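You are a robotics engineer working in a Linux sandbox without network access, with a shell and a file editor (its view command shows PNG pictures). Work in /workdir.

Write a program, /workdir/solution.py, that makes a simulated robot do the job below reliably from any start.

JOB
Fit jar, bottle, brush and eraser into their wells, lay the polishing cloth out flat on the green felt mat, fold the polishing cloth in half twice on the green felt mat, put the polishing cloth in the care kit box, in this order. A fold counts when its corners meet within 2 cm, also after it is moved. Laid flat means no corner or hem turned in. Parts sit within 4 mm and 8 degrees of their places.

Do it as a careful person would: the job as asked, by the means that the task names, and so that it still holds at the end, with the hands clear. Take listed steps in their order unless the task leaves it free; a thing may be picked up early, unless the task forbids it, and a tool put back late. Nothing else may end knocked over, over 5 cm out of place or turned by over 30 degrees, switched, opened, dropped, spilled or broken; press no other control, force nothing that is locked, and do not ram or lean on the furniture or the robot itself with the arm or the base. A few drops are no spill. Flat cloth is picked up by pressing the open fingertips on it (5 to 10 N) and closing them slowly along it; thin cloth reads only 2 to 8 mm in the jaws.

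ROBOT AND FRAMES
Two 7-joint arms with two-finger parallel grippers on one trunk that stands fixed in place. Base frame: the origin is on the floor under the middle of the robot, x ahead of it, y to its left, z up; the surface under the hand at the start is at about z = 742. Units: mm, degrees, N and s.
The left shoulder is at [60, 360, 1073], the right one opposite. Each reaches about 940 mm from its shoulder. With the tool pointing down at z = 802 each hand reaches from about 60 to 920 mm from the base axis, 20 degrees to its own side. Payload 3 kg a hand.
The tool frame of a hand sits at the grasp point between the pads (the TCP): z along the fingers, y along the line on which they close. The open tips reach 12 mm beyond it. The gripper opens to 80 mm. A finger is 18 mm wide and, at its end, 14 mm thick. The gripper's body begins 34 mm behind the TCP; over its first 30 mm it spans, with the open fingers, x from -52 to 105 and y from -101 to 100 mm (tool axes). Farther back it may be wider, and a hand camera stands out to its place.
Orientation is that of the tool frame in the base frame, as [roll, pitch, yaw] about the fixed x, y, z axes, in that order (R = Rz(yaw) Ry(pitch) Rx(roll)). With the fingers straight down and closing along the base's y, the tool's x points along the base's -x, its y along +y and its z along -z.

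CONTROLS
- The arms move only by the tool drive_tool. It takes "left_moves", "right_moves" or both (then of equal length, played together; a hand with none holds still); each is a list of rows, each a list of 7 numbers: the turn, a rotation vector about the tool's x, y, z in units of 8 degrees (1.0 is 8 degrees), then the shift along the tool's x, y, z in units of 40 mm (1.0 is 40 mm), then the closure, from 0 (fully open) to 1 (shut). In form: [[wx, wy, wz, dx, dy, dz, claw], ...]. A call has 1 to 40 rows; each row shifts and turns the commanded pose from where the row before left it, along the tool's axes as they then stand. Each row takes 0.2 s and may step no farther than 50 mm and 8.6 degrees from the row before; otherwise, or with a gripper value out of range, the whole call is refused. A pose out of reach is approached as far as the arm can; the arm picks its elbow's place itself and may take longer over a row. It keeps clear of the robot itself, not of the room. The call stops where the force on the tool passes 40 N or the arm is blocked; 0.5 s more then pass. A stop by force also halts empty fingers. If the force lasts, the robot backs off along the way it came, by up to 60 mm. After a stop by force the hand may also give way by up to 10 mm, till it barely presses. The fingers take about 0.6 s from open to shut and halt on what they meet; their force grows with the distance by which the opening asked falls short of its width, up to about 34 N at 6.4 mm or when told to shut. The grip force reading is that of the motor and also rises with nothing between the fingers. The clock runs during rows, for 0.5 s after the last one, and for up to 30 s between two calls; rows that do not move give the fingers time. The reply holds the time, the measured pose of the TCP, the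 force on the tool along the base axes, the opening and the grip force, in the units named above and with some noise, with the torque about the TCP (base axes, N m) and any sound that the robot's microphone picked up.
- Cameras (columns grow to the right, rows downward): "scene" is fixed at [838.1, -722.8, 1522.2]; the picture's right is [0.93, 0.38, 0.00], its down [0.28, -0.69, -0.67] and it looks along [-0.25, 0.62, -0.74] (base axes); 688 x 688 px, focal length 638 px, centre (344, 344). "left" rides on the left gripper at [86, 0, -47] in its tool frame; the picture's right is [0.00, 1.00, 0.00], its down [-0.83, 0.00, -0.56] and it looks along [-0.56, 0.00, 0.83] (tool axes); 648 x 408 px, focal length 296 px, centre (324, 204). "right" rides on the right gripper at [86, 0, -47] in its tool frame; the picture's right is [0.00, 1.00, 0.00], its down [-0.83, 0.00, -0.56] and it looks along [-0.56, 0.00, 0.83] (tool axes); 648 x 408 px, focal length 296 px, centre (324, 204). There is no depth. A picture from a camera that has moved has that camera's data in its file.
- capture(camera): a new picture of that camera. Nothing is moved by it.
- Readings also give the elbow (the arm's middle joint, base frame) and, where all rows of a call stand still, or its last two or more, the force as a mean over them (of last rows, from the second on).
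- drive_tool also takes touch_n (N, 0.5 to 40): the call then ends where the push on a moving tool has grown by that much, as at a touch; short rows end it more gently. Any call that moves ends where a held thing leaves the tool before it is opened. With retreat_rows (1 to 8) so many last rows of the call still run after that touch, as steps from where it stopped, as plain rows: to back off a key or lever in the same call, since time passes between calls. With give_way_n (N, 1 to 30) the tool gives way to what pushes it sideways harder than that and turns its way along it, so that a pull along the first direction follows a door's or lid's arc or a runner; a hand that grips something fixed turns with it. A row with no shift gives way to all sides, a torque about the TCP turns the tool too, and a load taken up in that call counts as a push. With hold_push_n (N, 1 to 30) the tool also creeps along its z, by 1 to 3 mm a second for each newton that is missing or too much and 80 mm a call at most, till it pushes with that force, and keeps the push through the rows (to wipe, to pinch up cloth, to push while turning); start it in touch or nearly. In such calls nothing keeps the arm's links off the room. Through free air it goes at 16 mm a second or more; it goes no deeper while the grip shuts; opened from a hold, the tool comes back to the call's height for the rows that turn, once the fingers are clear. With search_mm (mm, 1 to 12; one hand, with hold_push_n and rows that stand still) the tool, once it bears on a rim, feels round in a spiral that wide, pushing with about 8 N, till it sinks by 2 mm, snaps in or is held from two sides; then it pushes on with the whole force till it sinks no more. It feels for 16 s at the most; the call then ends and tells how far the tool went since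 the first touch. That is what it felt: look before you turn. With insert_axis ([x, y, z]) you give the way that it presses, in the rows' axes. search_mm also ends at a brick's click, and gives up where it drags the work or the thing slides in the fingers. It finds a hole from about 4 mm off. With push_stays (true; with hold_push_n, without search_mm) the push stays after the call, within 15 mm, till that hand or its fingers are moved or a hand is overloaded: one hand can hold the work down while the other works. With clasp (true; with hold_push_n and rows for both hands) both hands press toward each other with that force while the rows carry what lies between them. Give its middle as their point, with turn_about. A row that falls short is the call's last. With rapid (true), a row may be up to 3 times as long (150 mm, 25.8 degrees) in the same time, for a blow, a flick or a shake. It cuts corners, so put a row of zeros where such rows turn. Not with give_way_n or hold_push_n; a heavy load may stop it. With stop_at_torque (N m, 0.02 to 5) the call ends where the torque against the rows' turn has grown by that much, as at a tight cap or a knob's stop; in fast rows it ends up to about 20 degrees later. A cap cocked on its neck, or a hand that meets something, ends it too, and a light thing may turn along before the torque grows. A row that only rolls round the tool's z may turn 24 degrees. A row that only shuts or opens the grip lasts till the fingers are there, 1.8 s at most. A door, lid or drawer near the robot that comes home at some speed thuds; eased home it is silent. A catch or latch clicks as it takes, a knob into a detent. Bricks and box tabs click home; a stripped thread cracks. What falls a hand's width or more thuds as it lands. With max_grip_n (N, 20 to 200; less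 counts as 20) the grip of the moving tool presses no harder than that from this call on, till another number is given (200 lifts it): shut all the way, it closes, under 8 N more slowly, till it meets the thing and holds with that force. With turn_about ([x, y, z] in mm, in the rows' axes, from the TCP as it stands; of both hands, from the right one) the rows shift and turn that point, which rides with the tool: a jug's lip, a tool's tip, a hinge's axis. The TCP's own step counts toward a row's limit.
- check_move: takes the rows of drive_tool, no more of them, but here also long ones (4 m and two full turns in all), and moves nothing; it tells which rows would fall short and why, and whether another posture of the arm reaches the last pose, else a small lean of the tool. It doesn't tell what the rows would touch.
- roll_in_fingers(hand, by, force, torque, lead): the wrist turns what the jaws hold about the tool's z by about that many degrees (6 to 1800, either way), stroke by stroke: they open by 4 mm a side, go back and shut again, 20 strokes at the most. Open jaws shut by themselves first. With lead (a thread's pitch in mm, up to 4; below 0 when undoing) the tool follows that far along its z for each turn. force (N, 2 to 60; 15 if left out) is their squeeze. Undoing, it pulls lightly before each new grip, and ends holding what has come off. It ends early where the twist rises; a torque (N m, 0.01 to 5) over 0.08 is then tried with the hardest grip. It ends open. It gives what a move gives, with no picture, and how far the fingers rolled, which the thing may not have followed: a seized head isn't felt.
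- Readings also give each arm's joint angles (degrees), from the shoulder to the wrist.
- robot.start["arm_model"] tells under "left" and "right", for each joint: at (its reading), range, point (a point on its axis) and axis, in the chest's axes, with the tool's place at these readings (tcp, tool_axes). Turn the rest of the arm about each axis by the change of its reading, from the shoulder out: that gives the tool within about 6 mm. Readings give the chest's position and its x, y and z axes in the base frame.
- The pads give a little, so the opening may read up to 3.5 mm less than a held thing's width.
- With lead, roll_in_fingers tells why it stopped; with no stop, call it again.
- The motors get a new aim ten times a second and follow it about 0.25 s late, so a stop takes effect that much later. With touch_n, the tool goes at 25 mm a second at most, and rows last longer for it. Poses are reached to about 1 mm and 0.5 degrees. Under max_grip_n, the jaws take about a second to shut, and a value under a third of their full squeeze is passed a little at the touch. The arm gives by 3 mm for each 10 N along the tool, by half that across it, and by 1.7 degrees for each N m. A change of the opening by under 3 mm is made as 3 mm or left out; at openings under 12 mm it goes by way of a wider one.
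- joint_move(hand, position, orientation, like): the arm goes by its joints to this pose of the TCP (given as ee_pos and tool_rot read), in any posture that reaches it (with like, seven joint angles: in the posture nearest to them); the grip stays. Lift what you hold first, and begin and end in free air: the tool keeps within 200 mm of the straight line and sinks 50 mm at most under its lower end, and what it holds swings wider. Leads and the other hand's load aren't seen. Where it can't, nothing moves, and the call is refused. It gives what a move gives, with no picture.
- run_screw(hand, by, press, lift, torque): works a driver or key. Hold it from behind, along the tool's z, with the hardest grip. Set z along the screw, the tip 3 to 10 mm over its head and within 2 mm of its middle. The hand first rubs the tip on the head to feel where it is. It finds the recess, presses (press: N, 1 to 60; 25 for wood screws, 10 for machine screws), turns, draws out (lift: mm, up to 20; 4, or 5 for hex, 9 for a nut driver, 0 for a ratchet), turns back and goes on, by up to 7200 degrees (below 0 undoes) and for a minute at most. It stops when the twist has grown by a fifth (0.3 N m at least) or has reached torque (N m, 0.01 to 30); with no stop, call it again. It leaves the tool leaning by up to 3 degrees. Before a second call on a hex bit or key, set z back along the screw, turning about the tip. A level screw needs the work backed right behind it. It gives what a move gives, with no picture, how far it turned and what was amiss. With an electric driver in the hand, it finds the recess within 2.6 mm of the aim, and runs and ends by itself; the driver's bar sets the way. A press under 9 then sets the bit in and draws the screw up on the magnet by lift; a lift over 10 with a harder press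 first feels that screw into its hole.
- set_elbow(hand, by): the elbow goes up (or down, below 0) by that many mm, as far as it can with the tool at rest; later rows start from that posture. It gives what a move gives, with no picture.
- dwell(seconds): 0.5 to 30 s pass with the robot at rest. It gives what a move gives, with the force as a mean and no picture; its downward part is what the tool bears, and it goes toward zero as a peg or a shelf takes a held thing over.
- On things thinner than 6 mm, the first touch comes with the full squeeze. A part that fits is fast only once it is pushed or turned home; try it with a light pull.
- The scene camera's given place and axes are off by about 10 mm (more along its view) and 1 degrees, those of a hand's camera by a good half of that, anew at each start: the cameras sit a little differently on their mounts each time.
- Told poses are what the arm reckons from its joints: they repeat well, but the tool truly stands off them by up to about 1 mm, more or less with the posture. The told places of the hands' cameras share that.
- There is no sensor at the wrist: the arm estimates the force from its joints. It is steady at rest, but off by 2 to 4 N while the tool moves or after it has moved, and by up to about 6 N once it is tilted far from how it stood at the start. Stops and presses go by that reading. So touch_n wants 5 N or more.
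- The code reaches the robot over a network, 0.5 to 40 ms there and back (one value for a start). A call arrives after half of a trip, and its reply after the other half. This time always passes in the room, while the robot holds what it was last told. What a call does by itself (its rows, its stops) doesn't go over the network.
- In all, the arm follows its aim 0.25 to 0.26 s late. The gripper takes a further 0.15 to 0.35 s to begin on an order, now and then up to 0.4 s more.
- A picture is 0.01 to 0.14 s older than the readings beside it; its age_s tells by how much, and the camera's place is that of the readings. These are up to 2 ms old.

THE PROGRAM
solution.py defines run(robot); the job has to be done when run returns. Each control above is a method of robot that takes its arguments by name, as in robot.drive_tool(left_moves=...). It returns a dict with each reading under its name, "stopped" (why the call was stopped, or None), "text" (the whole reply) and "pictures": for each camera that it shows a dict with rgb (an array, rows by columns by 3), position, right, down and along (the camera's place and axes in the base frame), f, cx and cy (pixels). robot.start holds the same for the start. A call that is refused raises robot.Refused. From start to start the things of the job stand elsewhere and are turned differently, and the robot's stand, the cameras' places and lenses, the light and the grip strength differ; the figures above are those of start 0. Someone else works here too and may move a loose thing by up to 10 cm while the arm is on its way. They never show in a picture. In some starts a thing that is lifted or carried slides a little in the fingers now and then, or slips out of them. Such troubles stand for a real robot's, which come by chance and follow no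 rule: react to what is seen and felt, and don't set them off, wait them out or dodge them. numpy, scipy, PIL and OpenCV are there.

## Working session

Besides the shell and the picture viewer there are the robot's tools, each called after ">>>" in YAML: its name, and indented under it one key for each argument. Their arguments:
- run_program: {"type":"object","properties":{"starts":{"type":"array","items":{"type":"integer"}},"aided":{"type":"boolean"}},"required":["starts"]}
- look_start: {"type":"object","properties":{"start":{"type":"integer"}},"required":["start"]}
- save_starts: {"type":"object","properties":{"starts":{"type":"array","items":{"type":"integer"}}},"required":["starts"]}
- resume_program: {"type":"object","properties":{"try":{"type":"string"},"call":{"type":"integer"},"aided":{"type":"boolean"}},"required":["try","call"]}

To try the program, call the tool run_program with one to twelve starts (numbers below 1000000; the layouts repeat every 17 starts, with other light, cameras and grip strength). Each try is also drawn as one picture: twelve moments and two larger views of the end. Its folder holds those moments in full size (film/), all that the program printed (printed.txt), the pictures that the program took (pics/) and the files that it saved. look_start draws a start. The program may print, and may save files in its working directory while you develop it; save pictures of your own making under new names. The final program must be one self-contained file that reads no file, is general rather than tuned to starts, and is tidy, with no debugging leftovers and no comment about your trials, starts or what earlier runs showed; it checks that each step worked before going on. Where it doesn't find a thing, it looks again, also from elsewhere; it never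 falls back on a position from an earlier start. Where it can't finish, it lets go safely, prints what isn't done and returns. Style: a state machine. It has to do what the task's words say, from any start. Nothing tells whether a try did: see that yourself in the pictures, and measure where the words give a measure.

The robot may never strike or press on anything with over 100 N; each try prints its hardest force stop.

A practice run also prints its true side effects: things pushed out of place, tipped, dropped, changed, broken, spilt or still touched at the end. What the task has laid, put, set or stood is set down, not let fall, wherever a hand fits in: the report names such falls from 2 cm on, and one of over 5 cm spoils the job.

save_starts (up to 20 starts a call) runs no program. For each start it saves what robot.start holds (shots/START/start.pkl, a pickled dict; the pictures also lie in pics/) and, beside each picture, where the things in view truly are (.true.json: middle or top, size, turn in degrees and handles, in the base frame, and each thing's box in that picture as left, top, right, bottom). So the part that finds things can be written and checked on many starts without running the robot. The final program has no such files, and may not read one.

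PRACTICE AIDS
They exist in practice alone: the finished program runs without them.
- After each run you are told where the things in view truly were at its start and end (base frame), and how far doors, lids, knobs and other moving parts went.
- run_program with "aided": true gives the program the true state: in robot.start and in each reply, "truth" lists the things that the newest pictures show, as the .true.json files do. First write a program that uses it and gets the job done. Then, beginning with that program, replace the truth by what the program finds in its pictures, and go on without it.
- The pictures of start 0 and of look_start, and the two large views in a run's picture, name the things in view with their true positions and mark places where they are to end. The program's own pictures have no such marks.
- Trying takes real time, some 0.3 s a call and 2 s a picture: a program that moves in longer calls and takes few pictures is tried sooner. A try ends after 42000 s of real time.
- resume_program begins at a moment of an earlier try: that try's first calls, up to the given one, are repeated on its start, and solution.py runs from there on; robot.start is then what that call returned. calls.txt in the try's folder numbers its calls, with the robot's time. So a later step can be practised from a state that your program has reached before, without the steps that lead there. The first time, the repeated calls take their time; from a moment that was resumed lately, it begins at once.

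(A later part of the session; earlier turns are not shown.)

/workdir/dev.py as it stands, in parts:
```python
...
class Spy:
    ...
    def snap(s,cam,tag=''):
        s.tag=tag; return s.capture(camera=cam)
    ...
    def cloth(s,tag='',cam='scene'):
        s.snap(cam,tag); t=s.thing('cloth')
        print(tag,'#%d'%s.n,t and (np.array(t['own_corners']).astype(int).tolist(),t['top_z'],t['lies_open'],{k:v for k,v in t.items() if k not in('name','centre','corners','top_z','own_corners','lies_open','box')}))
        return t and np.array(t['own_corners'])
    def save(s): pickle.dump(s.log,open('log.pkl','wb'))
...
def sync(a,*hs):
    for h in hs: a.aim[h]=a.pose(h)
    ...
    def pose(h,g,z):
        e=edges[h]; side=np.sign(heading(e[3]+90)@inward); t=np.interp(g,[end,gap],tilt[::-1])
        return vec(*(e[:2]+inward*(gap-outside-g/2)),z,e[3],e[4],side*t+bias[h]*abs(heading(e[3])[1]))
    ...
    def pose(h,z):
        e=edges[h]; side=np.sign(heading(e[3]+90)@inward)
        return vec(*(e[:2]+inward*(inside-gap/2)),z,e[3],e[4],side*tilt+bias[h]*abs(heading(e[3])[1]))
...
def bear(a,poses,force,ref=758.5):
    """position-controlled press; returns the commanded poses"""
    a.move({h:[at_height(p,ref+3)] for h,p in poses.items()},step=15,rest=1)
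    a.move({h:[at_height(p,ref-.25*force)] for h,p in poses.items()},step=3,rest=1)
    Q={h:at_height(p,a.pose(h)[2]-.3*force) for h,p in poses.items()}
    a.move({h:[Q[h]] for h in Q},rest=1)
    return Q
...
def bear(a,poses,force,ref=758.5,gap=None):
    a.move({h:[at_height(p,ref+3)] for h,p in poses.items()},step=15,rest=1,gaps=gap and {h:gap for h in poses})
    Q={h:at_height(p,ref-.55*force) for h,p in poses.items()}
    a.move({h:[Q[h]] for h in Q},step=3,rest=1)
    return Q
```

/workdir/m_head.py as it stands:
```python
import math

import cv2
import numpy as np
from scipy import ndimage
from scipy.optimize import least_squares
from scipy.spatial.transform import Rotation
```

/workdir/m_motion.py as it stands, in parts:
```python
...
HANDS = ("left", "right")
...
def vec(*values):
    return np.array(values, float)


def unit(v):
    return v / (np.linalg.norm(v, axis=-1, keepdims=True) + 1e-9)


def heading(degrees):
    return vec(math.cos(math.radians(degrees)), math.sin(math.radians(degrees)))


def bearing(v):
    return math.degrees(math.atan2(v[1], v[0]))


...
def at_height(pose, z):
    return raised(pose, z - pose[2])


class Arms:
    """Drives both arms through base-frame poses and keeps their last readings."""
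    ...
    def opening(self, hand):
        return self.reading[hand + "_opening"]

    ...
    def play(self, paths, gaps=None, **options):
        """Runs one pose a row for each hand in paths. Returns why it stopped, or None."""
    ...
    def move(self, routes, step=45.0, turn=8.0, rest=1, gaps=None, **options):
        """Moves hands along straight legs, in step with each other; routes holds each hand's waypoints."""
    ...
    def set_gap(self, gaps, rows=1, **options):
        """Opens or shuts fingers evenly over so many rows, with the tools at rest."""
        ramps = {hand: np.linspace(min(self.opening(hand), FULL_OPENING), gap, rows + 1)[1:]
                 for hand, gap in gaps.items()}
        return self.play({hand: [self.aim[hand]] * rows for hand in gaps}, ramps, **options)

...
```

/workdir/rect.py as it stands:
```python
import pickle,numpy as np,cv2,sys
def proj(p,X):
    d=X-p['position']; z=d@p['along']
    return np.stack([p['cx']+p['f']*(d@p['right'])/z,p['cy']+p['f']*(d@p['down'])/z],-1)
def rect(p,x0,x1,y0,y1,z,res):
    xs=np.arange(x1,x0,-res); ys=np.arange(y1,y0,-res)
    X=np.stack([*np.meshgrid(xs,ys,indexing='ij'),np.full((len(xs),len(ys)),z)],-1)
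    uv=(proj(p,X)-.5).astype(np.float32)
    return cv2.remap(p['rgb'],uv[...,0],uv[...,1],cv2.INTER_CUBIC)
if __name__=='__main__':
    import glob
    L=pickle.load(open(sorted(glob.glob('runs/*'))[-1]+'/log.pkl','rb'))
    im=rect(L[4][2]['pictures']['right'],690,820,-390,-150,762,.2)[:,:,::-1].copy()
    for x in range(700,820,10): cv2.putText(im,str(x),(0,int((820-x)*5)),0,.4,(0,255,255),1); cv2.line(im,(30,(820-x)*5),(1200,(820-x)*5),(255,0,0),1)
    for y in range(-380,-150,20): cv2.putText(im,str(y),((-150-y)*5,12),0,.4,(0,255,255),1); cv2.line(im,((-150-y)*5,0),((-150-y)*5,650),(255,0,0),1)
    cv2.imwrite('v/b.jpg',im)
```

View /workdir/v/a.jpg

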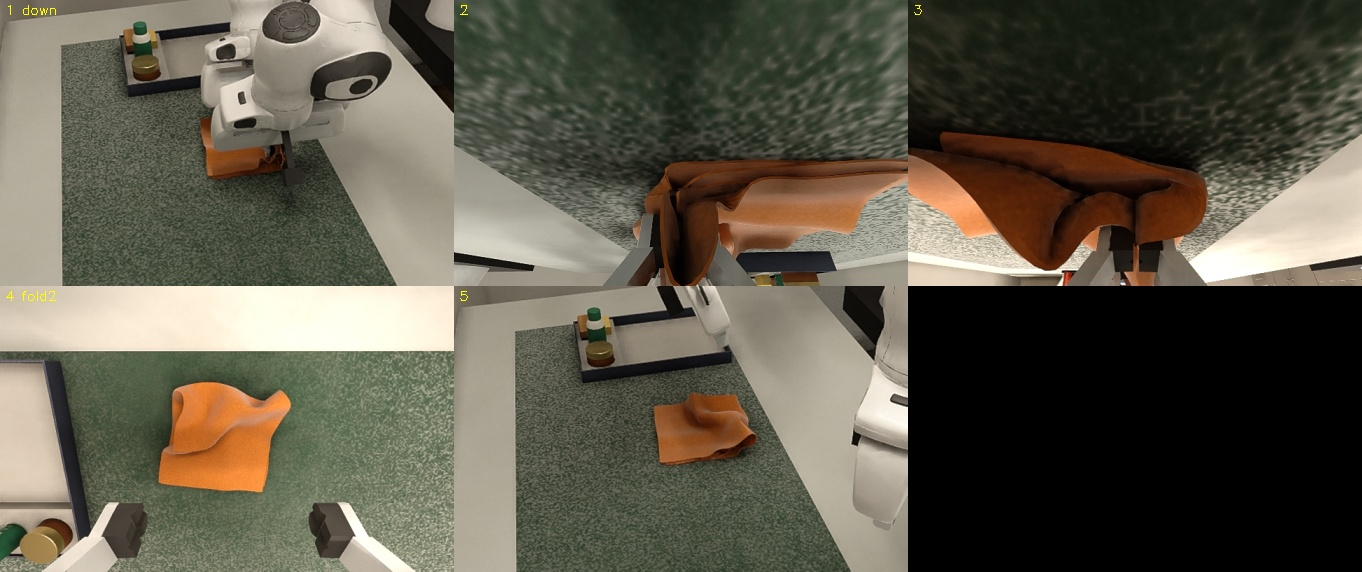

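```bash
cd /workdir; grep -v pic runs/033_start10/trace.txt | cut -c1-200 | sed -n 3,9p; cat >> dev.py <<'E'
def gather5(a,r,Q,gaps=(72,64,56,48,40,32,24,16,0),looks=(56,40,24,16)):
    for g in gaps:
        if a.play({h:[Q[h]] for h in Q},{h:g for h in Q}):
            a.move({h:[Q[h]] for h in Q},rest=1)
        if r and g in looks: r.cloth(str(g),'left')
    print('gather',{h:(a.opening(h),a.reading[h+'_grip_force'],a.pose(h).round(1).tolist()) for h in Q})
E
cat > solution.py <<'E'
exec(open('/workdir/dev.py').read())
def run(robot):
    r=Spy(robot); a=Arms(r)
    try:
        C=r.cloth('0')[:,:2]; force=22
        L=(C[0]+C[3])/2; R=(C[1]+C[2])/2; u=unit(L-R); d=vec(-u[1],u[0]); yaw=bearing(u)-90
        M=(L+R)/2+u*2
        P={'left':vec(*(M+d*26),0,yaw-180,20,-.6*force/16),'right':vec(*(M+d*122),0,yaw,20,.4*force/16)}
        Q=bear(a,P,force); gather5(a,r,Q)
        r.cloth('pinched','left'); r.snap('right')
        def both(*pts,**k): a.move({h:[vec(*(P[h][:2]+u*s),z,*P[h][3:5],0) for s,z in pts] for h in HANDS},**k)
        both((0,800),step=20); r.cloth('800')
        both((0,860),(-30,900),(-80,905),step=25,rest=2); r.cloth('hang'); r.snap('left'); r.snap('right')
    finally: r.save()
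E
```

```text
#5 t=293.0 real 12 n=5   | l [681.6, 37.6, 759.0] [-180.0, 20.1, 87.3] F[-4.8, -0.1, 16.2] T[0.02, 0.01, 0.14] o79.6 g0
#7 t=295.4 real 22 n=4  stopped in row 4 (left hand): the held thing left the tool; the commanded pose is now the measured one | l [683.4, 37.5, 759.9] [179.9, 20.0, 87.4] F[-0.3, -0.5, 2.2] T[0.08, -
#8 t=296.3 real 7 n=2   | l [683.1, 37.6, 759.3] [179.9, 20.0, 87.4] F[0.2, -0.6, 16.4] T[0.2, -0.02, 0.1] o58.2 g0
#10 t=298.6 real 18 n=4  stopped in row 4 (left hand): the held thing left the tool; the commanded pose is now the measured one | l [682.9, 38.1, 759.7] [179.8, 20.0, 87.6] F[0.1, -1.0, 3.1] T[0.22, 0
#11 t=299.6 real 7 n=2   | l [682.9, 37.7, 758.9] [179.9, 19.9, 87.6] F[1.3, -0.7, 16.2] T[0.34, 0.04, 0.09] o38.4 g0
#13 t=301.5 real 22 n=4   | l [682.8, 37.2, 758.9] [179.9, 20.0, 87.4] F[1.3, -1.4, 14.9] T[0.16, 0.08, 0.04] o16.6 g4
#15 t=302.9 real 14 n=1   | l [682.8, 37.5, 759.1] [179.8, 20.0, 87.6] F[0.9, -0.2, 15.5] T[0.1, 0.04, 0.07] o4.8 g28
```

>>> resume_program:
  try: "022_start10"
  call: 191
  aided: true

```text
start 10: the program ran to its end; ended at 302 s after 27 calls; force stops 0; side effects: care cloth is still touched; picture: runs/035_start10/film.png
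truly, at the start (base frame, mm): shoe cream jar middle [737.0, -102.0, 763.0], turned 55.0 degrees; sole wash bottle middle [649.0, -152.0, 788.0], turned -33.0 degrees; polish brush middle [583.0, -143.0, 760.0], turned -86.0 degrees; suede eraser middle [587.0, -61.0, 758.0], turned -165.0 degrees; polishing cloth middle [727.0, 243.0, 753.0], its own corners [[623.0, 332.0, 744.0], [550.0, 220.0, 743.0], [834.0, 187.0, 743.0], [899.0, 280.0, 749.0]], 39% lying open; green felt mat top [710.0, -15.0, 742.0], turned 90.0 degrees; care kit box top [616.0, -320.0, 746.0], turned -90.0 degrees; care kit box middle [655.0, -320.0, 755.0], turned -90.0 degrees
truly, at the end (base frame, mm): polishing cloth middle [755.0, -11.0, 846.0], its own corners [[766.0, 47.0, 776.0], [792.0, 22.0, 743.0], [779.0, 53.0, 778.0], [739.0, 48.0, 775.0]], 12% lying open; green felt mat top [710.0, -15.0, 742.0], turned 90.0 degrees; care kit box top [616.0, -321.0, 746.0], turned -90.0 degrees; care kit box middle [655.0, -321.0, 755.0], turned -90.0 degrees
0 #1 ([[533, 75, 743], [837, 62, 745], [832, 66, 746], [527, 77, 745]], 763.0, 0.51, {})
56 #8 ([[549, 77, 743], [828, 63, 745], [823, 66, 746], [543, 79, 745]], 765.0, 0.48, {})
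40 #12 ([[556, 77, 743], [817, 65, 745], [813, 68, 746], [551, 79, 745]], 767.0, 0.45, {})
24 #16 ([[564, 78, 743], [816, 60, 745], [810, 64, 745], [559, 79, 745]], 772.0, 0.44, {})
16 #18 ([[566, 79, 743], [816, 57, 746], [803, 66, 745], [561, 79, 745]], 779.0, 0.43, {})
gather {'left': (4.4, 15.3, [680.7, 41.6, 758.7, -92.7, 20.3, -0.3]), 'right': (4.0, 43.0, [677.4, -49.2, 758.4, 88.3, 20.4, -0.2])}
pinched #20 ([[569, 76, 743], [816, 49, 747], [797, 64, 745], [565, 76, 745]], 781.0, 0.4, {})
800 #23 ([[579, 72, 743], [807, 41, 747], [778, 59, 744], [574, 72, 746]], 820.0, 0.35, {})
hang #25 ([[767, 47, 776], [791, 23, 743], [778, 54, 777], [741, 48, 775]], 924.0, 0.12, {})
```

```bash
cd /workdir; python3 vw.py - 3 0.6 left right; grep -v pic $(ls -d runs/* | tail -1)/trace.txt | sed -E 's/ \[[^]]*\] \[[^]]*\] F/ F/g' | cut -c1-220
```

```text
#2 t=274.9 real 9 n=4   | l F[1.0, 1.1, -0.5] T[-0.1, -0.03, 0.11] o79.8 g0 | r F[1.3, -1.4, -0.7] T[0.4, 0.15, 0.01] o79.8 g0
#3 t=276.9 real 18 n=7   | l F[-6.9, 2.6, 21.2] T[0.03, -0.18, 0.19] o79.6 g0 | r F[-2.3, -2.1, 23.8] T[0.16, 0.23, 0.28] o79.6 g0
#4 t=278.7 real 16 n=1   | l F[-1.4, -0.3, 21.8] T[0.06, -0.26, 0.08] o72.4 g0 | r F[1.7, -1.3, 22.9] T[0.17, 0.33, 0.08] o71.6 g0
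#5 t=280.4 real 16 n=1   | l F[-1.1, -0.8, 20.9] T[-0.01, -0.29, 0.2] o63.2 g3 | r F[0.8, -1.5, 22.9] T[0.13, 0.29, 0.06] o62.2 g3
#6 t=281.6 real 20 n=1  stopped in row 1 (right hand): the held thing left the tool; the commanded pose is now the measured one | l F[-1.3, -0.5, 3.5] T[-0.02, -0.25, 0.02] o56.8 g0 | r F[0.2, -1.2, 3.9] T[0.22, 0.18, 0.
#7 t=283.3 real 19 n=2   | l F[-0.9, -0.4, 22.8] T[0.11, -0.32, 0.04] o56.2 g0 | r F[5.2, 0.4, 20.8] T[0.16, 0.26, 0.07] o56.0 g0
#9 t=284.7 real 14 n=1   | l F[0.7, -0.7, 21.8] T[0.08, -0.31, 0.03] o47.2 g3 | r F[2.2, -0.8, 21.8] T[0.28, 0.23, 0.11] o46.8 g3
#10 t=286.0 real 14 n=1  stopped in row 1 (left hand): the held thing left the tool; the commanded pose is now the measured one | l F[-0.7, -1.4, 1.9] T[0.02, -0.16, 0.09] o39.8 g2 | r F[0.4, -1.3, 4.7] T[0.28, 0.16, 0.0
#11 t=287.7 real 20 n=2   | l F[0.1, -0.6, 22.9] T[0.23, -0.1, 0.06] o39.2 g0 | r F[0.2, -1.7, 22.9] T[0.28, 0.21, 0.04] o40.2 g0
#13 t=288.9 real 12 n=1   | l F[0.4, -0.5, 23.8] T[0.18, 0.02, 0.08] o30.4 g5 | r F[1.1, -0.6, 21.0] T[0.31, 0.18, 0.02] o31.2 g4
#14 t=290.3 real 20 n=1  stopped in row 1 (left hand): the held thing left the tool; the commanded pose is now the measured one | l F[0.2, -1.1, 5.2] T[0.08, -0.01, 0.12] o24.6 g0 | r F[2.8, -1.8, 3.7] T[0.26, 0.21, 0.06
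#15 t=291.2 real 13 n=2   | l F[3.8, -4.6, 21.3] T[0.1, -0.06, 0.13] o23.8 g0 | r F[5.4, 0.7, 22.1] T[0.21, 0.34, 0.03] o24.4 g0
#17 t=292.8 real 17 n=1   | l F[-1.2, -1.6, 23.3] T[0.09, -0.15, 0.09] o15.2 g6 | r F[3.6, -0.5, 22.9] T[0.15, 0.35, 0.06] o16.8 g10
#19 t=298.4 real 82 n=1   | l F[-1.7, -2.8, 22.7] T[0.0, 0.11, -0.01] o4.4 g15 | r F[2.0, 1.5, 22.4] T[0.33, 0.22, 0.03] o4.0 g43
#22 t=299.8 real 19 n=4   | l F[0.1, -7.0, -2.3] T[0.04, -0.1, -0.02] o4.0 g13 | r F[2.8, 2.3, 0.1] T[0.54, 0.26, -0.17] o4.0 g43
#24 t=302.3 real 35 n=10   | l F[-0.4, -6.2, -2.4] T[-0.02, -0.01, 0.1] o4.0 g13 | r F[2.6, 4.1, -0.3] T[0.36, 0.29, 0.11] o4.0 g44
```

View /workdir/v/a.jpg

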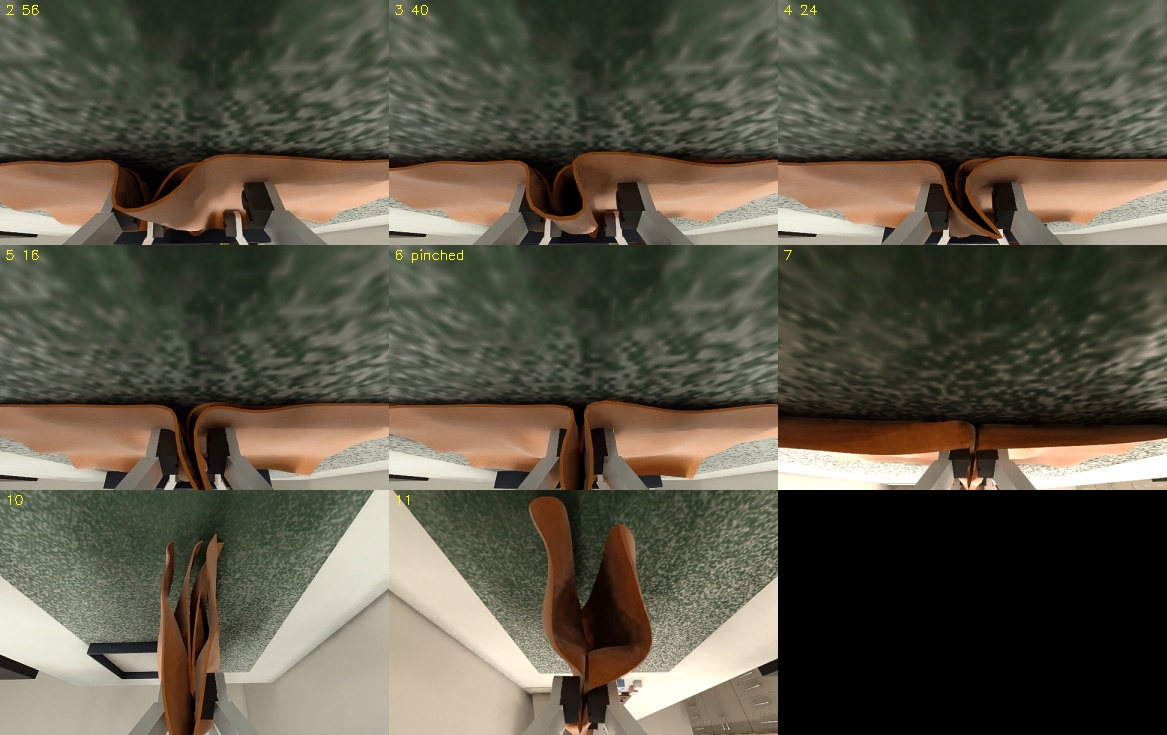

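```bash
cd /workdir; cat >> dev.py <<'E'
def close_in(a,Q,g,rate=5,shift=None):
    """closes to g under pressure; Q: commanded poses; shift: xy travel over the stroke"""
    g1=max(a.opening(h) for h in Q); shift=shift or {}
    at=lambda h,x: Q[h]+vec(*(shift.get(h,vec(0,0))*(g1-x)/(g1-g)),0,0,0,0)
    for _ in range(6):
        g0=max(a.opening(h) for h in Q)
        if g0<g+3: break
        m=max(1,round((g0-g)/rate)); G=np.linspace(g0,g,m+1)[1:]
        if not a.play({h:[at(h,x) for x in G] for h in Q},{h:G for h in Q}): break
        for h in Q: a.gap[h]=a.opening(h)
        a.move({h:[at(h,a.gap[h])] for h in Q},rest=1)
    for h in Q: Q[h]=a.aim[h].copy()
E
cat > solution.py <<'E'
exec(open('/workdir/dev.py').read())
def run(robot):
    r=Spy(robot); a=Arms(r)
    try:
        C=r.cloth('0')[:,:2]; force=15
        L=(C[0]+C[3])/2; R=(C[1]+C[2])/2; u=unit(L-R); d=vec(-u[1],u[0]); yaw=bearing(u)-90
        M=(L+R)/2+u*2
        P={'left':vec(*(M+d*30),0,yaw-180,20,-.6*force/16),'right':vec(*(M+d*122),0,yaw,20,.4*force/16)}
        a.move({h:[at_height(P[h],800)] for h in P},gaps={h:80 for h in P})
        QR=bear(a,{'right':P['right']},force); close_in(a,QR,20); r.cloth('right','left'); r.snap('right')
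        QL=bear(a,{'left':P['left']},force); r.snap('left','pressed')
        for g in (60,40,20):
            close_in(a,QL,g,shift={'left':-d*1.5}); r.cloth(str(g),'left')
        a.set_gap({h:0 for h in HANDS}); print(a.opening('left'),a.opening('right'))
        r.cloth('pinched','left'); r.snap('right'); P['left'][:2]-=d*4.5
        def both(*pts,**k): a.move({h:[vec(*(P[h][:2]+u*s),z,*P[h][3:5],0) for s,z in pts] for h in HANDS},**k)
        both((0,800),step=20); r.cloth('800')
        both((0,860),(-30,900),(-80,905),step=25,rest=2); r.cloth('hang'); r.snap('left'); r.snap('right')
    finally: r.save()
E
```

```text
(no output)
```

>>> resume_program:
  try: "022_start10"
  call: 191
  aided: true

```text
start 10: the program ran to its end; ended at 307 s after 31 calls; force stops 0; side effects: care cloth is still touched; picture: runs/036_start10/film.png
truly, at the start (base frame, mm): shoe cream jar middle [737.0, -102.0, 763.0], turned 55.0 degrees; sole wash bottle middle [649.0, -152.0, 788.0], turned -33.0 degrees; polish brush middle [583.0, -143.0, 760.0], turned -86.0 degrees; suede eraser middle [587.0, -61.0, 758.0], turned -165.0 degrees; polishing cloth middle [727.0, 243.0, 753.0], its own corners [[623.0, 332.0, 744.0], [550.0, 220.0, 743.0], [834.0, 187.0, 743.0], [899.0, 280.0, 749.0]], 39% lying open; green felt mat top [710.0, -15.0, 742.0], turned 90.0 degrees; care kit box top [616.0, -320.0, 746.0], turned -90.0 degrees; care kit box middle [655.0, -320.0, 755.0], turned -90.0 degrees
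truly, at the end (base frame, mm): polishing cloth middle [761.0, -5.0, 840.0], its own corners [[769.0, 62.0, 757.0], [780.0, 54.0, 757.0], [775.0, 65.0, 776.0], [751.0, 70.0, 775.0]], 10% lying open; green felt mat top [710.0, -15.0, 742.0], turned 90.0 degrees; care kit box top [616.0, -321.0, 746.0], turned -90.0 degrees; care kit box middle [655.0, -321.0, 755.0], turned -90.0 degrees
0 #1 ([[533, 75, 743], [837, 62, 745], [832, 66, 746], [527, 77, 745]], 763.0, 0.51, {})
right #9 ([[534, 55, 743], [831, 43, 745], [826, 46, 745], [530, 52, 746]], 769.0, 0.47, {})
60 #15 ([[545, 62, 743], [823, 51, 745], [818, 53, 745], [545, 62, 747]], 770.0, 0.45, {})
40 #17 ([[557, 70, 743], [812, 59, 745], [807, 60, 745], [558, 70, 748]], 777.0, 0.42, {})
20 #22 ([[555, 72, 743], [811, 61, 745], [800, 67, 745], [565, 77, 745]], 782.0, 0.42, {})
4.2 7.6
pinched #24 ([[556, 71, 743], [808, 64, 747], [790, 75, 744], [572, 79, 744]], 783.0, 0.42, {})
800 #27 ([[563, 67, 743], [799, 65, 747], [779, 77, 744], [577, 76, 744]], 824.0, 0.38, {})
hang #29 ([[776, 61, 759], [791, 55, 761], [781, 65, 777], [760, 70, 775]], 928.0, 0.11, {})
```

```bash
cd /workdir; python3 vw.py - 4 0.55 left right
```

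```text
(no output)
```

View /workdir/v/a.jpg

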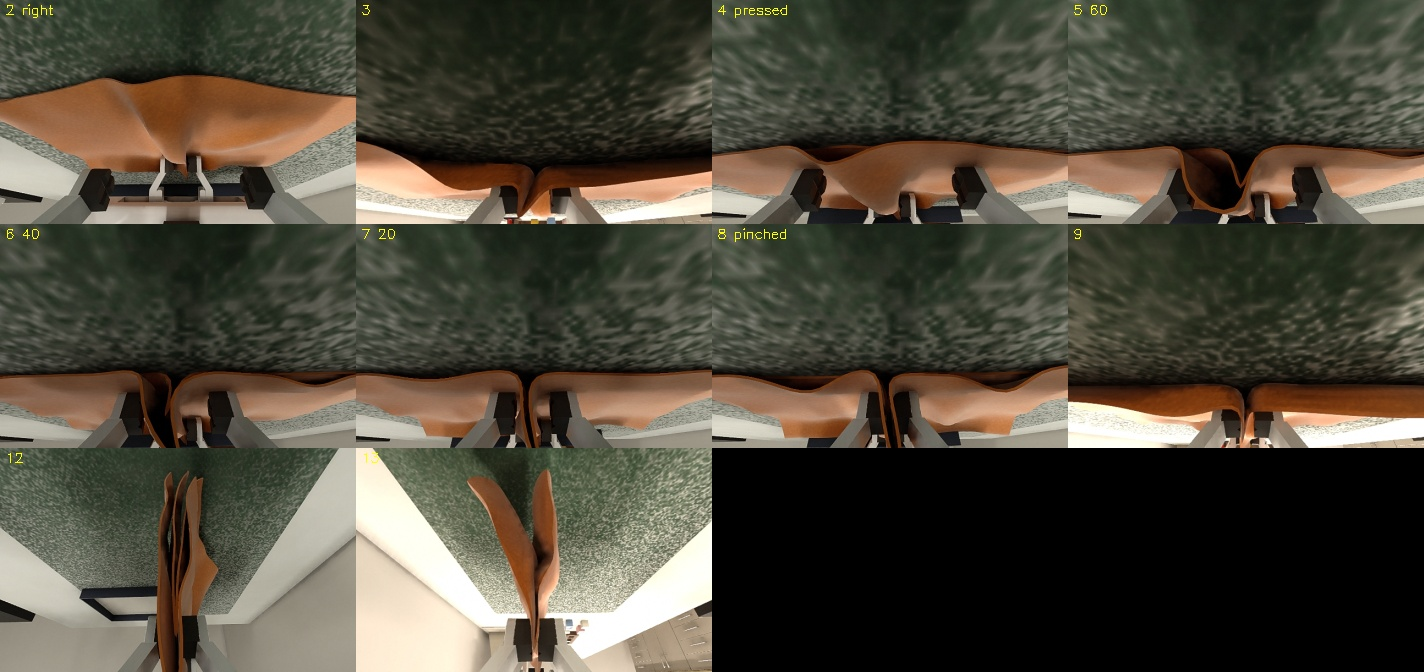

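```bash
cd /workdir; cat > solution.py <<'E'
exec(open('/workdir/dev.py').read())
import os
def run(robot):
    r=Spy(robot); a=Arms(r)
    n=int(os.path.basename(os.getcwd())[:3])
    gr,gl,dr,force={37:(54,54,131,20),38:(80,54,126,20)}[n]
    try:
        C=r.cloth('0')[:,:2]
        L=(C[0]+C[3])/2; R=(C[1]+C[2])/2; u=unit(L-R); d=vec(-u[1],u[0]); yaw=bearing(u)-90
        M=(L+R)/2+u*2
        P={'left':vec(*(M+d*30),0,yaw-180,20,-.6*force/16),'right':vec(*(M+d*dr),0,yaw,20,.4*force/16)}
        a.move({h:[at_height(P[h],800)] for h in P},gaps={'left':gl,'right':gr})
        QR=bear(a,{'right':P['right']},force); close_in(a,QR,16); r.cloth('right','left'); r.snap('right')
        QL=bear(a,{'left':P['left']},force); r.snap('left','pressed')
        for g in (36,16):
            close_in(a,QL,g,shift={'left':-d*1.5}); r.cloth(str(g),'left')
        a.set_gap({h:0 for h in HANDS}); print(a.opening('left'),a.opening('right'))
        r.cloth('pinched','left'); P['left'][:2]-=d*3
        def both(*pts,**k): a.move({h:[vec(*(P[h][:2]+u*s),z+(gr-gl)*.5*(h=='left'),*P[h][3:5],0) for s,z in pts] for h in HANDS},**k)
        both((0,800),step=20); r.cloth('800')
        both((0,860),(-30,900),(-75,915),step=25,rest=2); r.cloth('hang'); r.snap('left'); r.snap('right'); print(a.opening('left'),a.opening('right'))
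    finally: r.save()
E
```

```text
(no output)
```

>>> resume_program:
  try: "022_start10"
  call: 191
  aided: true

```text
start 10: the program ran to its end; ended at 305 s after 27 calls; force stops 0; side effects: care cloth is still touched; picture: runs/037_start10/film.png
truly, at the start (base frame, mm): shoe cream jar middle [737.0, -102.0, 763.0], turned 55.0 degrees; sole wash bottle middle [649.0, -152.0, 788.0], turned -33.0 degrees; polish brush middle [583.0, -143.0, 760.0], turned -86.0 degrees; suede eraser middle [587.0, -61.0, 758.0], turned -165.0 degrees; polishing cloth middle [727.0, 243.0, 753.0], its own corners [[623.0, 332.0, 744.0], [550.0, 220.0, 743.0], [834.0, 187.0, 743.0], [899.0, 280.0, 749.0]], 39% lying open; green felt mat top [710.0, -15.0, 742.0], turned 90.0 degrees; care kit box top [616.0, -320.0, 746.0], turned -90.0 degrees; care kit box middle [655.0, -320.0, 755.0], turned -90.0 degrees
truly, at the end (base frame, mm): polishing cloth middle [753.0, -2.0, 847.0], its own corners [[757.0, 67.0, 765.0], [765.0, 68.0, 765.0], [776.0, 60.0, 790.0], [744.0, 69.0, 785.0]], 10% lying open; green felt mat top [710.0, -15.0, 742.0], turned 90.0 degrees; care kit box top [616.0, -321.0, 746.0], turned -90.0 degrees; care kit box middle [655.0, -321.0, 755.0], turned -90.0 degrees
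0 #1 ([[533, 75, 743], [837, 62, 745], [832, 66, 746], [527, 77, 745]], 763.0, 0.51, {})
right #9 ([[533, 69, 743], [837, 55, 747], [821, 53, 745], [539, 64, 746]], 769.0, 0.49, {})
36 #17 ([[545, 79, 743], [829, 64, 747], [814, 61, 745], [555, 75, 746]], 776.0, 0.47, {})
16 #19 ([[556, 86, 743], [818, 73, 747], [803, 69, 745], [567, 82, 746]], 782.0, 0.45, {})
5.6 2.0
pinched #21 ([[563, 89, 743], [814, 72, 747], [799, 68, 745], [578, 86, 745]], 782.0, 0.43, {})
800 #23 ([[565, 84, 743], [797, 75, 748], [776, 73, 745], [581, 82, 745]], 823.0, 0.39, {})
hang #25 ([[761, 67, 766], [769, 68, 766], [780, 60, 791], [749, 69, 785]], 938.0, 0.1, {})
4.6 2.0
```

```bash
cd /workdir; python3 vw.py - 4 0.55 left right
```

```text
(no output)
```

View /workdir/v/a.jpg

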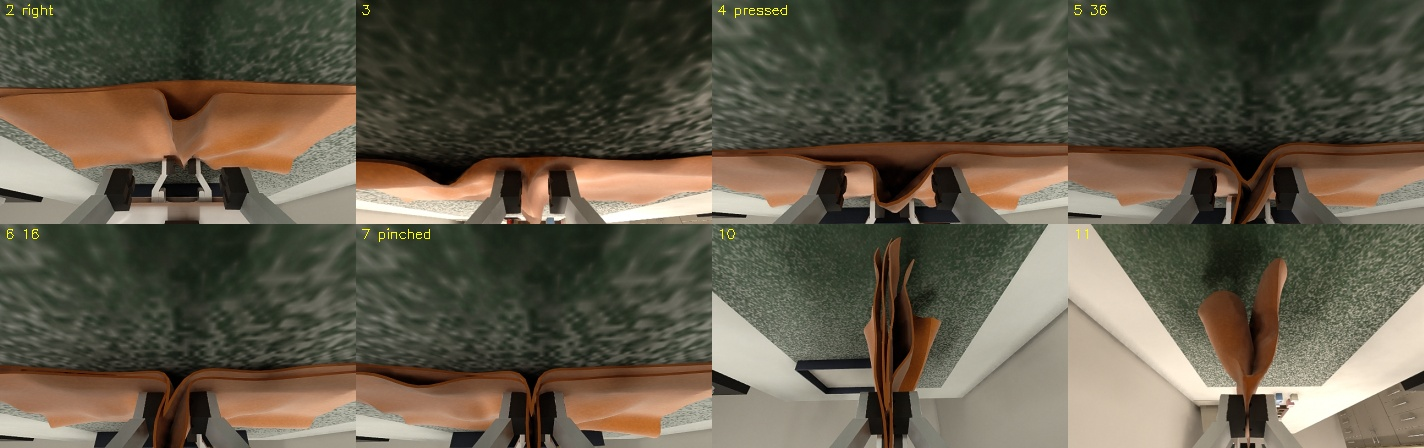

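```bash
cd /workdir; cat > solution.py <<'E'
exec(open('/workdir/dev.py').read())
import os
def run(robot):
    r=Spy(robot); a=Arms(r)
    n=int(os.path.basename(os.getcwd())[:3])
    gr,gl,dr,force,mode={38:(52,52,122,20,'both'),39:(52,52,122,20,'left')}[n]
    try:
        C=r.cloth('0')[:,:2]
        L=(C[0]+C[3])/2; R=(C[1]+C[2])/2; u=unit(L-R); d=vec(-u[1],u[0]); yaw=bearing(u)-90
        M=(L+R)/2+u*2
        P={'left':vec(*(M+d*28),0,yaw-180,20,-.6*force/16),'right':vec(*(M+d*dr),0,yaw,20,.4*force/16)}
        a.move({h:[at_height(P[h],800)] for h in P},gaps={'left':gl,'right':gr})
        for hs in ([HANDS] if mode=='both' else [['left'],['right']]):
            Q=bear(a,{h:P[h] for h in hs},force)
            for g in (36,16):
                close_in(a,Q,g); r.cloth(str(g),hs[0])
        a.set_gap({h:0 for h in HANDS}); print(a.opening('left'),a.opening('right'))
        r.cloth('pinched','left')
        def both(*pts,**k): a.move({h:[vec(*(P[h][:2]+u*s),z+(gr-gl)*.5*(h=='left'),*P[h][3:5],0) for s,z in pts] for h in HANDS},**k)
        both((0,800),step=20); r.cloth('800','right')
        both((0,860),(-30,900),(-75,915),step=25,rest=2); r.cloth('hang','left'); r.snap('right'); print(a.opening('left'),a.opening('right'))
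    finally: r.save()
E
```

```text
(no output)
```

>>> resume_program:
  try: "022_start10"
  call: 191
  aided: true

```text
start 10: the program ran to its end; ended at 293 s after 20 calls; force stops 0; side effects: care cloth is still touched; picture: runs/038_start10/film.png
truly, at the start (base frame, mm): shoe cream jar middle [737.0, -102.0, 763.0], turned 55.0 degrees; sole wash bottle middle [649.0, -152.0, 788.0], turned -33.0 degrees; polish brush middle [583.0, -143.0, 760.0], turned -86.0 degrees; suede eraser middle [587.0, -61.0, 758.0], turned -165.0 degrees; polishing cloth middle [727.0, 243.0, 753.0], its own corners [[623.0, 332.0, 744.0], [550.0, 220.0, 743.0], [834.0, 187.0, 743.0], [899.0, 280.0, 749.0]], 39% lying open; green felt mat top [710.0, -15.0, 742.0], turned 90.0 degrees; care kit box top [616.0, -320.0, 746.0], turned -90.0 degrees; care kit box middle [655.0, -320.0, 755.0], turned -90.0 degrees
truly, at the end (base frame, mm): polishing cloth middle [756.0, 0.0, 847.0], its own corners [[762.0, 49.0, 767.0], [787.0, 79.0, 771.0], [766.0, 90.0, 815.0], [747.0, 49.0, 771.0]], 15% lying open; green felt mat top [710.0, -15.0, 742.0], turned 90.0 degrees; care kit box top [616.0, -321.0, 746.0], turned -90.0 degrees; care kit box middle [655.0, -321.0, 755.0], turned -90.0 degrees
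0 #1 ([[533, 75, 743], [837, 62, 745], [832, 66, 746], [527, 77, 745]], 763.0, 0.51, {})
36 #7 ([[542, 74, 743], [828, 64, 745], [824, 67, 745], [537, 76, 745]], 764.0, 0.47, {})
16 #13 ([[551, 78, 743], [819, 68, 745], [813, 69, 746], [547, 75, 747]], 765.0, 0.46, {})
3.0 2.0
pinched #15 ([[556, 81, 743], [815, 69, 747], [795, 79, 744], [552, 77, 745]], 765.0, 0.44, {})
800 #17 ([[562, 79, 743], [800, 81, 747], [765, 94, 743], [558, 75, 746]], 803.0, 0.42, {})
hang #19 ([[759, 50, 767], [789, 79, 772], [767, 89, 815], [737, 51, 770]], 918.0, 0.16, {})
2.8 2.0
```

>>> resume_program:
  try: "022_start10"
  call: 191
  aided: true

```text
start 10: the program ran to its end; ended at 301 s after 26 calls; force stops 0; side effects: care cloth is still touched; picture: runs/039_start10/film.png
truly, at the start (base frame, mm): shoe cream jar middle [737.0, -102.0, 763.0], turned 55.0 degrees; sole wash bottle middle [649.0, -152.0, 788.0], turned -33.0 degrees; polish brush middle [583.0, -143.0, 760.0], turned -86.0 degrees; suede eraser middle [587.0, -61.0, 758.0], turned -165.0 degrees; polishing cloth middle [727.0, 243.0, 753.0], its own corners [[623.0, 332.0, 744.0], [550.0, 220.0, 743.0], [834.0, 187.0, 743.0], [899.0, 280.0, 749.0]], 39% lying open; green felt mat top [710.0, -15.0, 742.0], turned 90.0 degrees; care kit box top [616.0, -320.0, 746.0], turned -90.0 degrees; care kit box middle [655.0, -320.0, 755.0], turned -90.0 degrees
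truly, at the end (base frame, mm): polishing cloth middle [748.0, -34.0, 837.0], its own corners [[686.0, -97.0, 743.0], [765.0, -35.0, 743.0], [774.0, 66.0, 790.0], [738.0, 56.0, 782.0]], 16% lying open; green felt mat top [710.0, -15.0, 742.0], turned 90.0 degrees; care kit box top [616.0, -321.0, 746.0], turned -90.0 degrees; care kit box middle [655.0, -321.0, 755.0], turned -90.0 degrees
0 #1 ([[533, 75, 743], [837, 62, 745], [832, 66, 746], [527, 77, 745]], 763.0, 0.51, {})
36 #7 ([[543, 80, 743], [829, 68, 745], [825, 71, 746], [537, 82, 745]], 763.0, 0.51, {})
16 #11 ([[549, 84, 743], [820, 77, 745], [814, 81, 745], [547, 87, 745]], 766.0, 0.48, {})
36 #16 ([[548, 79, 743], [822, 69, 745], [815, 73, 745], [546, 79, 746]], 766.0, 0.47, {})
16 #19 ([[546, 72, 743], [822, 64, 745], [815, 67, 746], [544, 68, 747]], 765.0, 0.46, {})
2.4 2.8
pinched #21 ([[546, 72, 743], [822, 62, 747], [799, 79, 744], [549, 72, 745]], 771.0, 0.45, {})
800 #23 ([[551, 67, 743], [811, 56, 747], [784, 76, 743], [566, 74, 744]], 821.0, 0.41, {})
hang #25 ([[686, -97, 743], [765, -35, 743], [774, 66, 790], [738, 57, 782]], 935.0, 0.17, {})
2.2 2.8
```

```bash
cd /workdir; python3 vw.py runs/038_start10 4 0.5 left right; cp v/a.jpg v/b.jpg; python3 vw.py runs/039_start10 4 0.5 left right; python3 -c "
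import cv2,numpy as np
cv2.imwrite('v/a.jpg',np.vstack([cv2.imread('v/b.jpg'),cv2.imread('v/a.jpg')]))"
```

```text
(no output)
```

View /workdir/v/a.jpg

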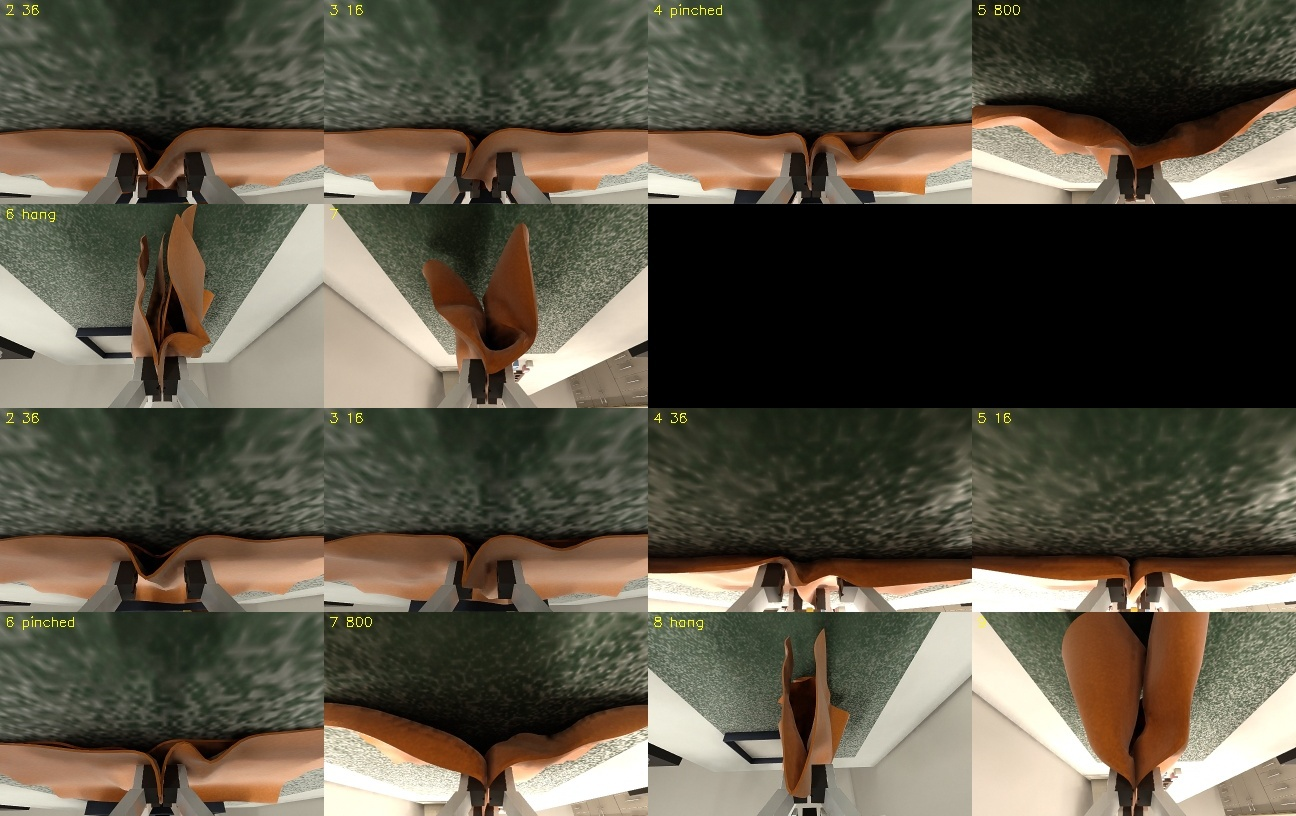

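```bash
cd /workdir; grep -v pic runs/038_start10/trace.txt | sed -E 's/ \[[^]]*\] \[[^]]*\] F/ F/g' | cut -c1-200 | tail -7; cat > solution.py <<'E'
exec(open('/workdir/dev.py').read())
def run(robot):
    r=Spy(robot); a=Arms(r)
    try:
        for h in ('left','right'):
            for g in (12,8,4):
                s=a.set_gap({h:g},max_grip_n=20); r.cloth(h+str(g),h); print(a.opening(h),a.reading[h+'_grip_force'],a.force(h),s)
        P={h:a.pose(h) for h in HANDS}; u=heading(177.7)
        def both(*pts,**k): a.move({h:[vec(*(P[h][:2]+u*s),z,*P[h][3:5],0) for s,z in pts] for h in HANDS},**k)
        both((0,810),step=20); sync(a,*HANDS); r.cloth('800','left');  print(a.opening('left'),a.opening('right'))
        both((0,860),(-30,900),(-75,915),step=25,rest=2); r.cloth('hang','left'); r.snap('right'); print(a.opening('left'),a.opening('right'))
    finally: r.save()
E
```

```text
#9 t=284.5 real 14 n=2   | l F[3.2, -2.6, 18.7] T[0.25, -0.1, 0.01] o27.6 g0 | r F[3.0, -1.1, 19.4] T[0.33, 0.18, 0.13] o26.8 g3
#10 t=285.9 real 19 n=2  stopped in row 1 (right hand): the held thing left the tool; the commanded pose is now the measured one | l F[0.2, -1.9, 4.3] T[0.17, 0.02, 0.03] o21.6 g0 | r F[2.5, -1.2, 3.1
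#11 t=286.8 real 9 n=2   | l F[1.1, -1.2, 19.8] T[0.15, -0.01, 0.03] o21.6 g0 | r F[0.5, -3.0, 21.8] T[0.32, 0.3, 0.04] o22.0 g2
#12 t=288.4 real 16 n=1   | l F[0.7, -0.9, 18.6] T[0.1, -0.09, 0.08] o15.2 g0 | r F[0.8, -2.6, 22.0] T[0.33, 0.3, 0.05] o14.4 g0
#14 t=289.4 real 13 n=1   | l F[0.9, -2.3, 18.0] T[0.12, 0.06, 0.02] o3.0 g43 | r F[4.5, -0.8, 20.9] T[0.22, 0.33, 0.15] o2.0 g43
#16 t=290.8 real 16 n=4   | l F[0.1, -3.9, -0.1] T[-0.05, 0.14, -0.04] o2.8 g43 | r F[1.8, 1.6, -0.9] T[0.25, 0.26, -0.17] o2.0 g43
#18 t=293.1 real 23 n=9   | l F[0.1, -4.6, -0.1] T[-0.08, -0.07, -0.13] o2.8 g42 | r F[1.5, 3.1, -0.2] T[0.12, 0.12, -0.03] o2.0 g43
```

>>> resume_program:
  try: "038_start10"
  call: 203
  aided: true

```text
start 10: the program ran to its end; ended at 300 s after 17 calls; force stops 0; side effects: care cloth is still touched; picture: runs/040_start10/film.png
truly, at the start (base frame, mm): shoe cream jar middle [737.0, -102.0, 763.0], turned 55.0 degrees; sole wash bottle middle [649.0, -152.0, 788.0], turned -33.0 degrees; polish brush middle [583.0, -143.0, 760.0], turned -86.0 degrees; suede eraser middle [587.0, -61.0, 758.0], turned -165.0 degrees; polishing cloth middle [727.0, 243.0, 753.0], its own corners [[623.0, 332.0, 744.0], [550.0, 220.0, 743.0], [834.0, 187.0, 743.0], [899.0, 280.0, 749.0]], 39% lying open; green felt mat top [710.0, -15.0, 742.0], turned 90.0 degrees; care kit box top [616.0, -320.0, 746.0], turned -90.0 degrees; care kit box middle [655.0, -320.0, 755.0], turned -90.0 degrees
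truly, at the end (base frame, mm): polishing cloth middle [759.0, -5.0, 832.0], its own corners [[758.0, 63.0, 751.0], [782.0, 56.0, 755.0], [776.0, 66.0, 770.0], [748.0, 74.0, 767.0]], 11% lying open; green felt mat top [710.0, -15.0, 742.0], turned 90.0 degrees; care kit box top [616.0, -321.0, 746.0], turned -90.0 degrees; care kit box middle [655.0, -321.0, 755.0], turned -90.0 degrees
left12 #2 ([[551, 78, 743], [818, 68, 745], [813, 69, 746], [548, 76, 746]], 764.0, 0.46, {})
12.4 5.4 [ 1.4 -1.  18.3] None
left8 #4 ([[553, 79, 743], [819, 69, 745], [811, 71, 745], [550, 77, 746]], 764.0, 0.45, {})
12.0 0.1 [ 0.6 -0.6  3.6] stopped in row 1 (left hand): the held thing left the tool; the commanded pose is now the measured one
left4 #6 ([[558, 83, 743], [818, 69, 746], [808, 74, 745], [553, 80, 746]], 765.0, 0.44, {})
5.2 6.2 [ 0.6 -2.1  4.1] None
right12 #8 ([[557, 83, 743], [818, 69, 745], [808, 73, 745], [553, 79, 746]], 765.0, 0.44, {})
11.2 2.5 [ 1.  -1.9  4.6] None
right8 #10 ([[557, 83, 743], [818, 69, 746], [807, 73, 745], [552, 79, 746]], 764.0, 0.44, {})
7.2 3.2 [ 1.8 -1.6  4.2] None
right4 #12 ([[557, 84, 743], [818, 68, 746], [807, 71, 745], [552, 80, 746]], 765.0, 0.45, {})
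4.4 0.1 [ 1.9 -1.6  2.7] stopped in row 1 (right hand): the held thing left the tool; the commanded pose is now the measured one
800 #14 ([[568, 78, 743], [798, 70, 746], [784, 74, 745], [570, 78, 745]], 817.0, 0.39, {})
4.0 3.6
hang #16 ([[750, 64, 751], [778, 56, 754], [773, 66, 770], [743, 74, 767]], 920.0, 0.11, {})
4.2 3.6
```

```bash
cd /workdir; python3 vw.py - 3 0.65 left right
```

```text
(no output)
```

View /workdir/v/a.jpg

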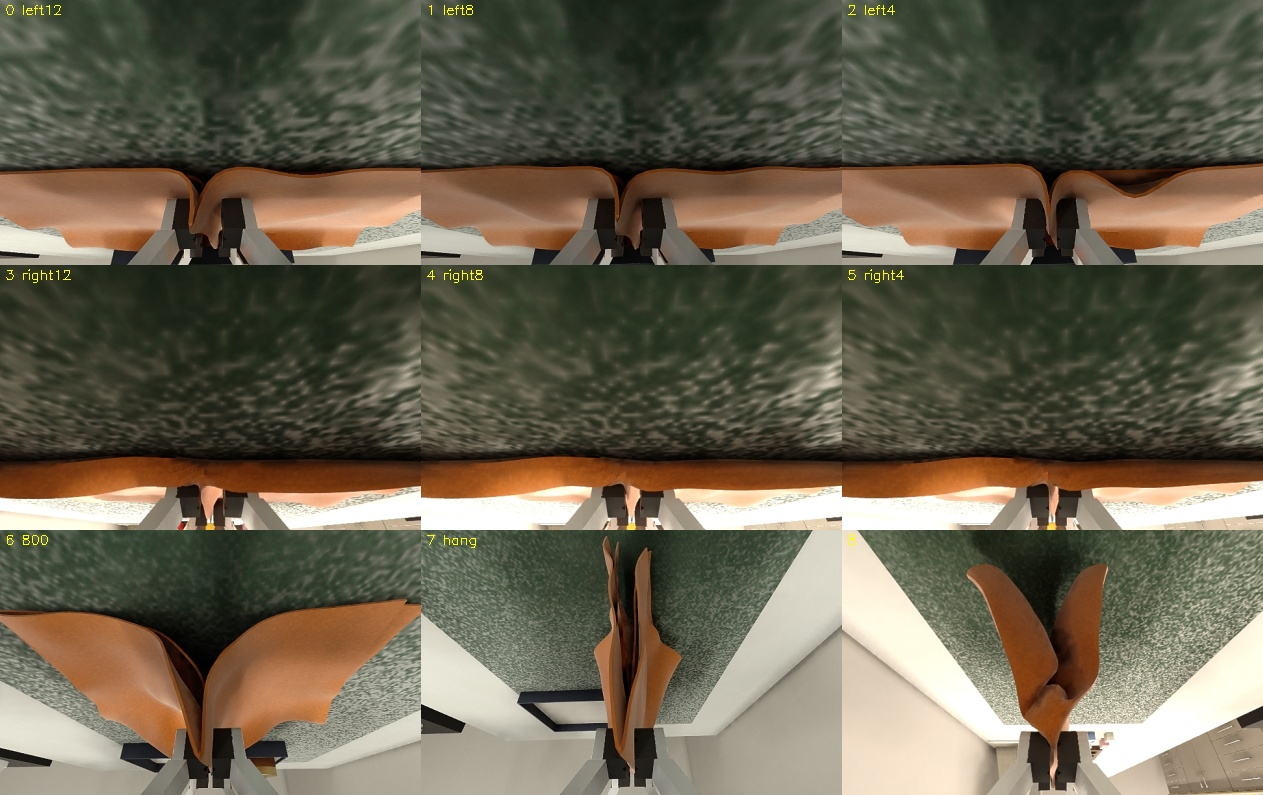

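```bash
cd /workdir; cat > solution.py <<'E'
exec(open('/workdir/dev.py').read())
import os
def run(robot):
    r=Spy(robot); a=Arms(r); force=16
    try:
        C=r.cloth('0')[:,:2]
        L=(C[0]+C[3])/2; R=(C[1]+C[2])/2; u=unit(L-R); d=vec(-u[1],u[0]); yaw=bearing(u)-90
        M=(L+R)/2+u*0.5
        P={'left':vec(*(M+d*28),0,yaw-180,20,-.6*force/16),'right':vec(*(M+d*122),0,yaw,20,.4*force/16)}
        Q=bear(a,P,force,gap=60); close_in(a,Q,36); r.cloth('s1','left'); r.snap('right')
        a.move({h:[at_height(P[h],764)] for h in P},step=8,rest=0)
        Q=bear(a,P,force,gap=74); r.cloth('again','left')
        for g in (48,22):
            close_in(a,Q,g); r.cloth(str(g),'left')
        r.snap('right')
        a.move({h:[at_height(P[h],760)] for h in P},step=8,rest=0)
        for _ in range(3):
            if not a.set_gap({h:4 for h in HANDS},max_grip_n=20): break
        print(a.opening('left'),a.opening('right'))
        r.cloth('pinched','left')
        def both(*pts,**k): a.move({h:[vec(*(P[h][:2]+u*s),z,*P[h][3:5],0) for s,z in pts] for h in HANDS},**k)
        both((0,800),step=20); r.cloth('800','left')
        both((0,860),(-30,890),(-75,895),step=25,rest=2); r.cloth('hang','left'); r.snap('right'); print(a.opening('left'),a.opening('right'))
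    finally: r.save()
E
```

```text
(no output)
```

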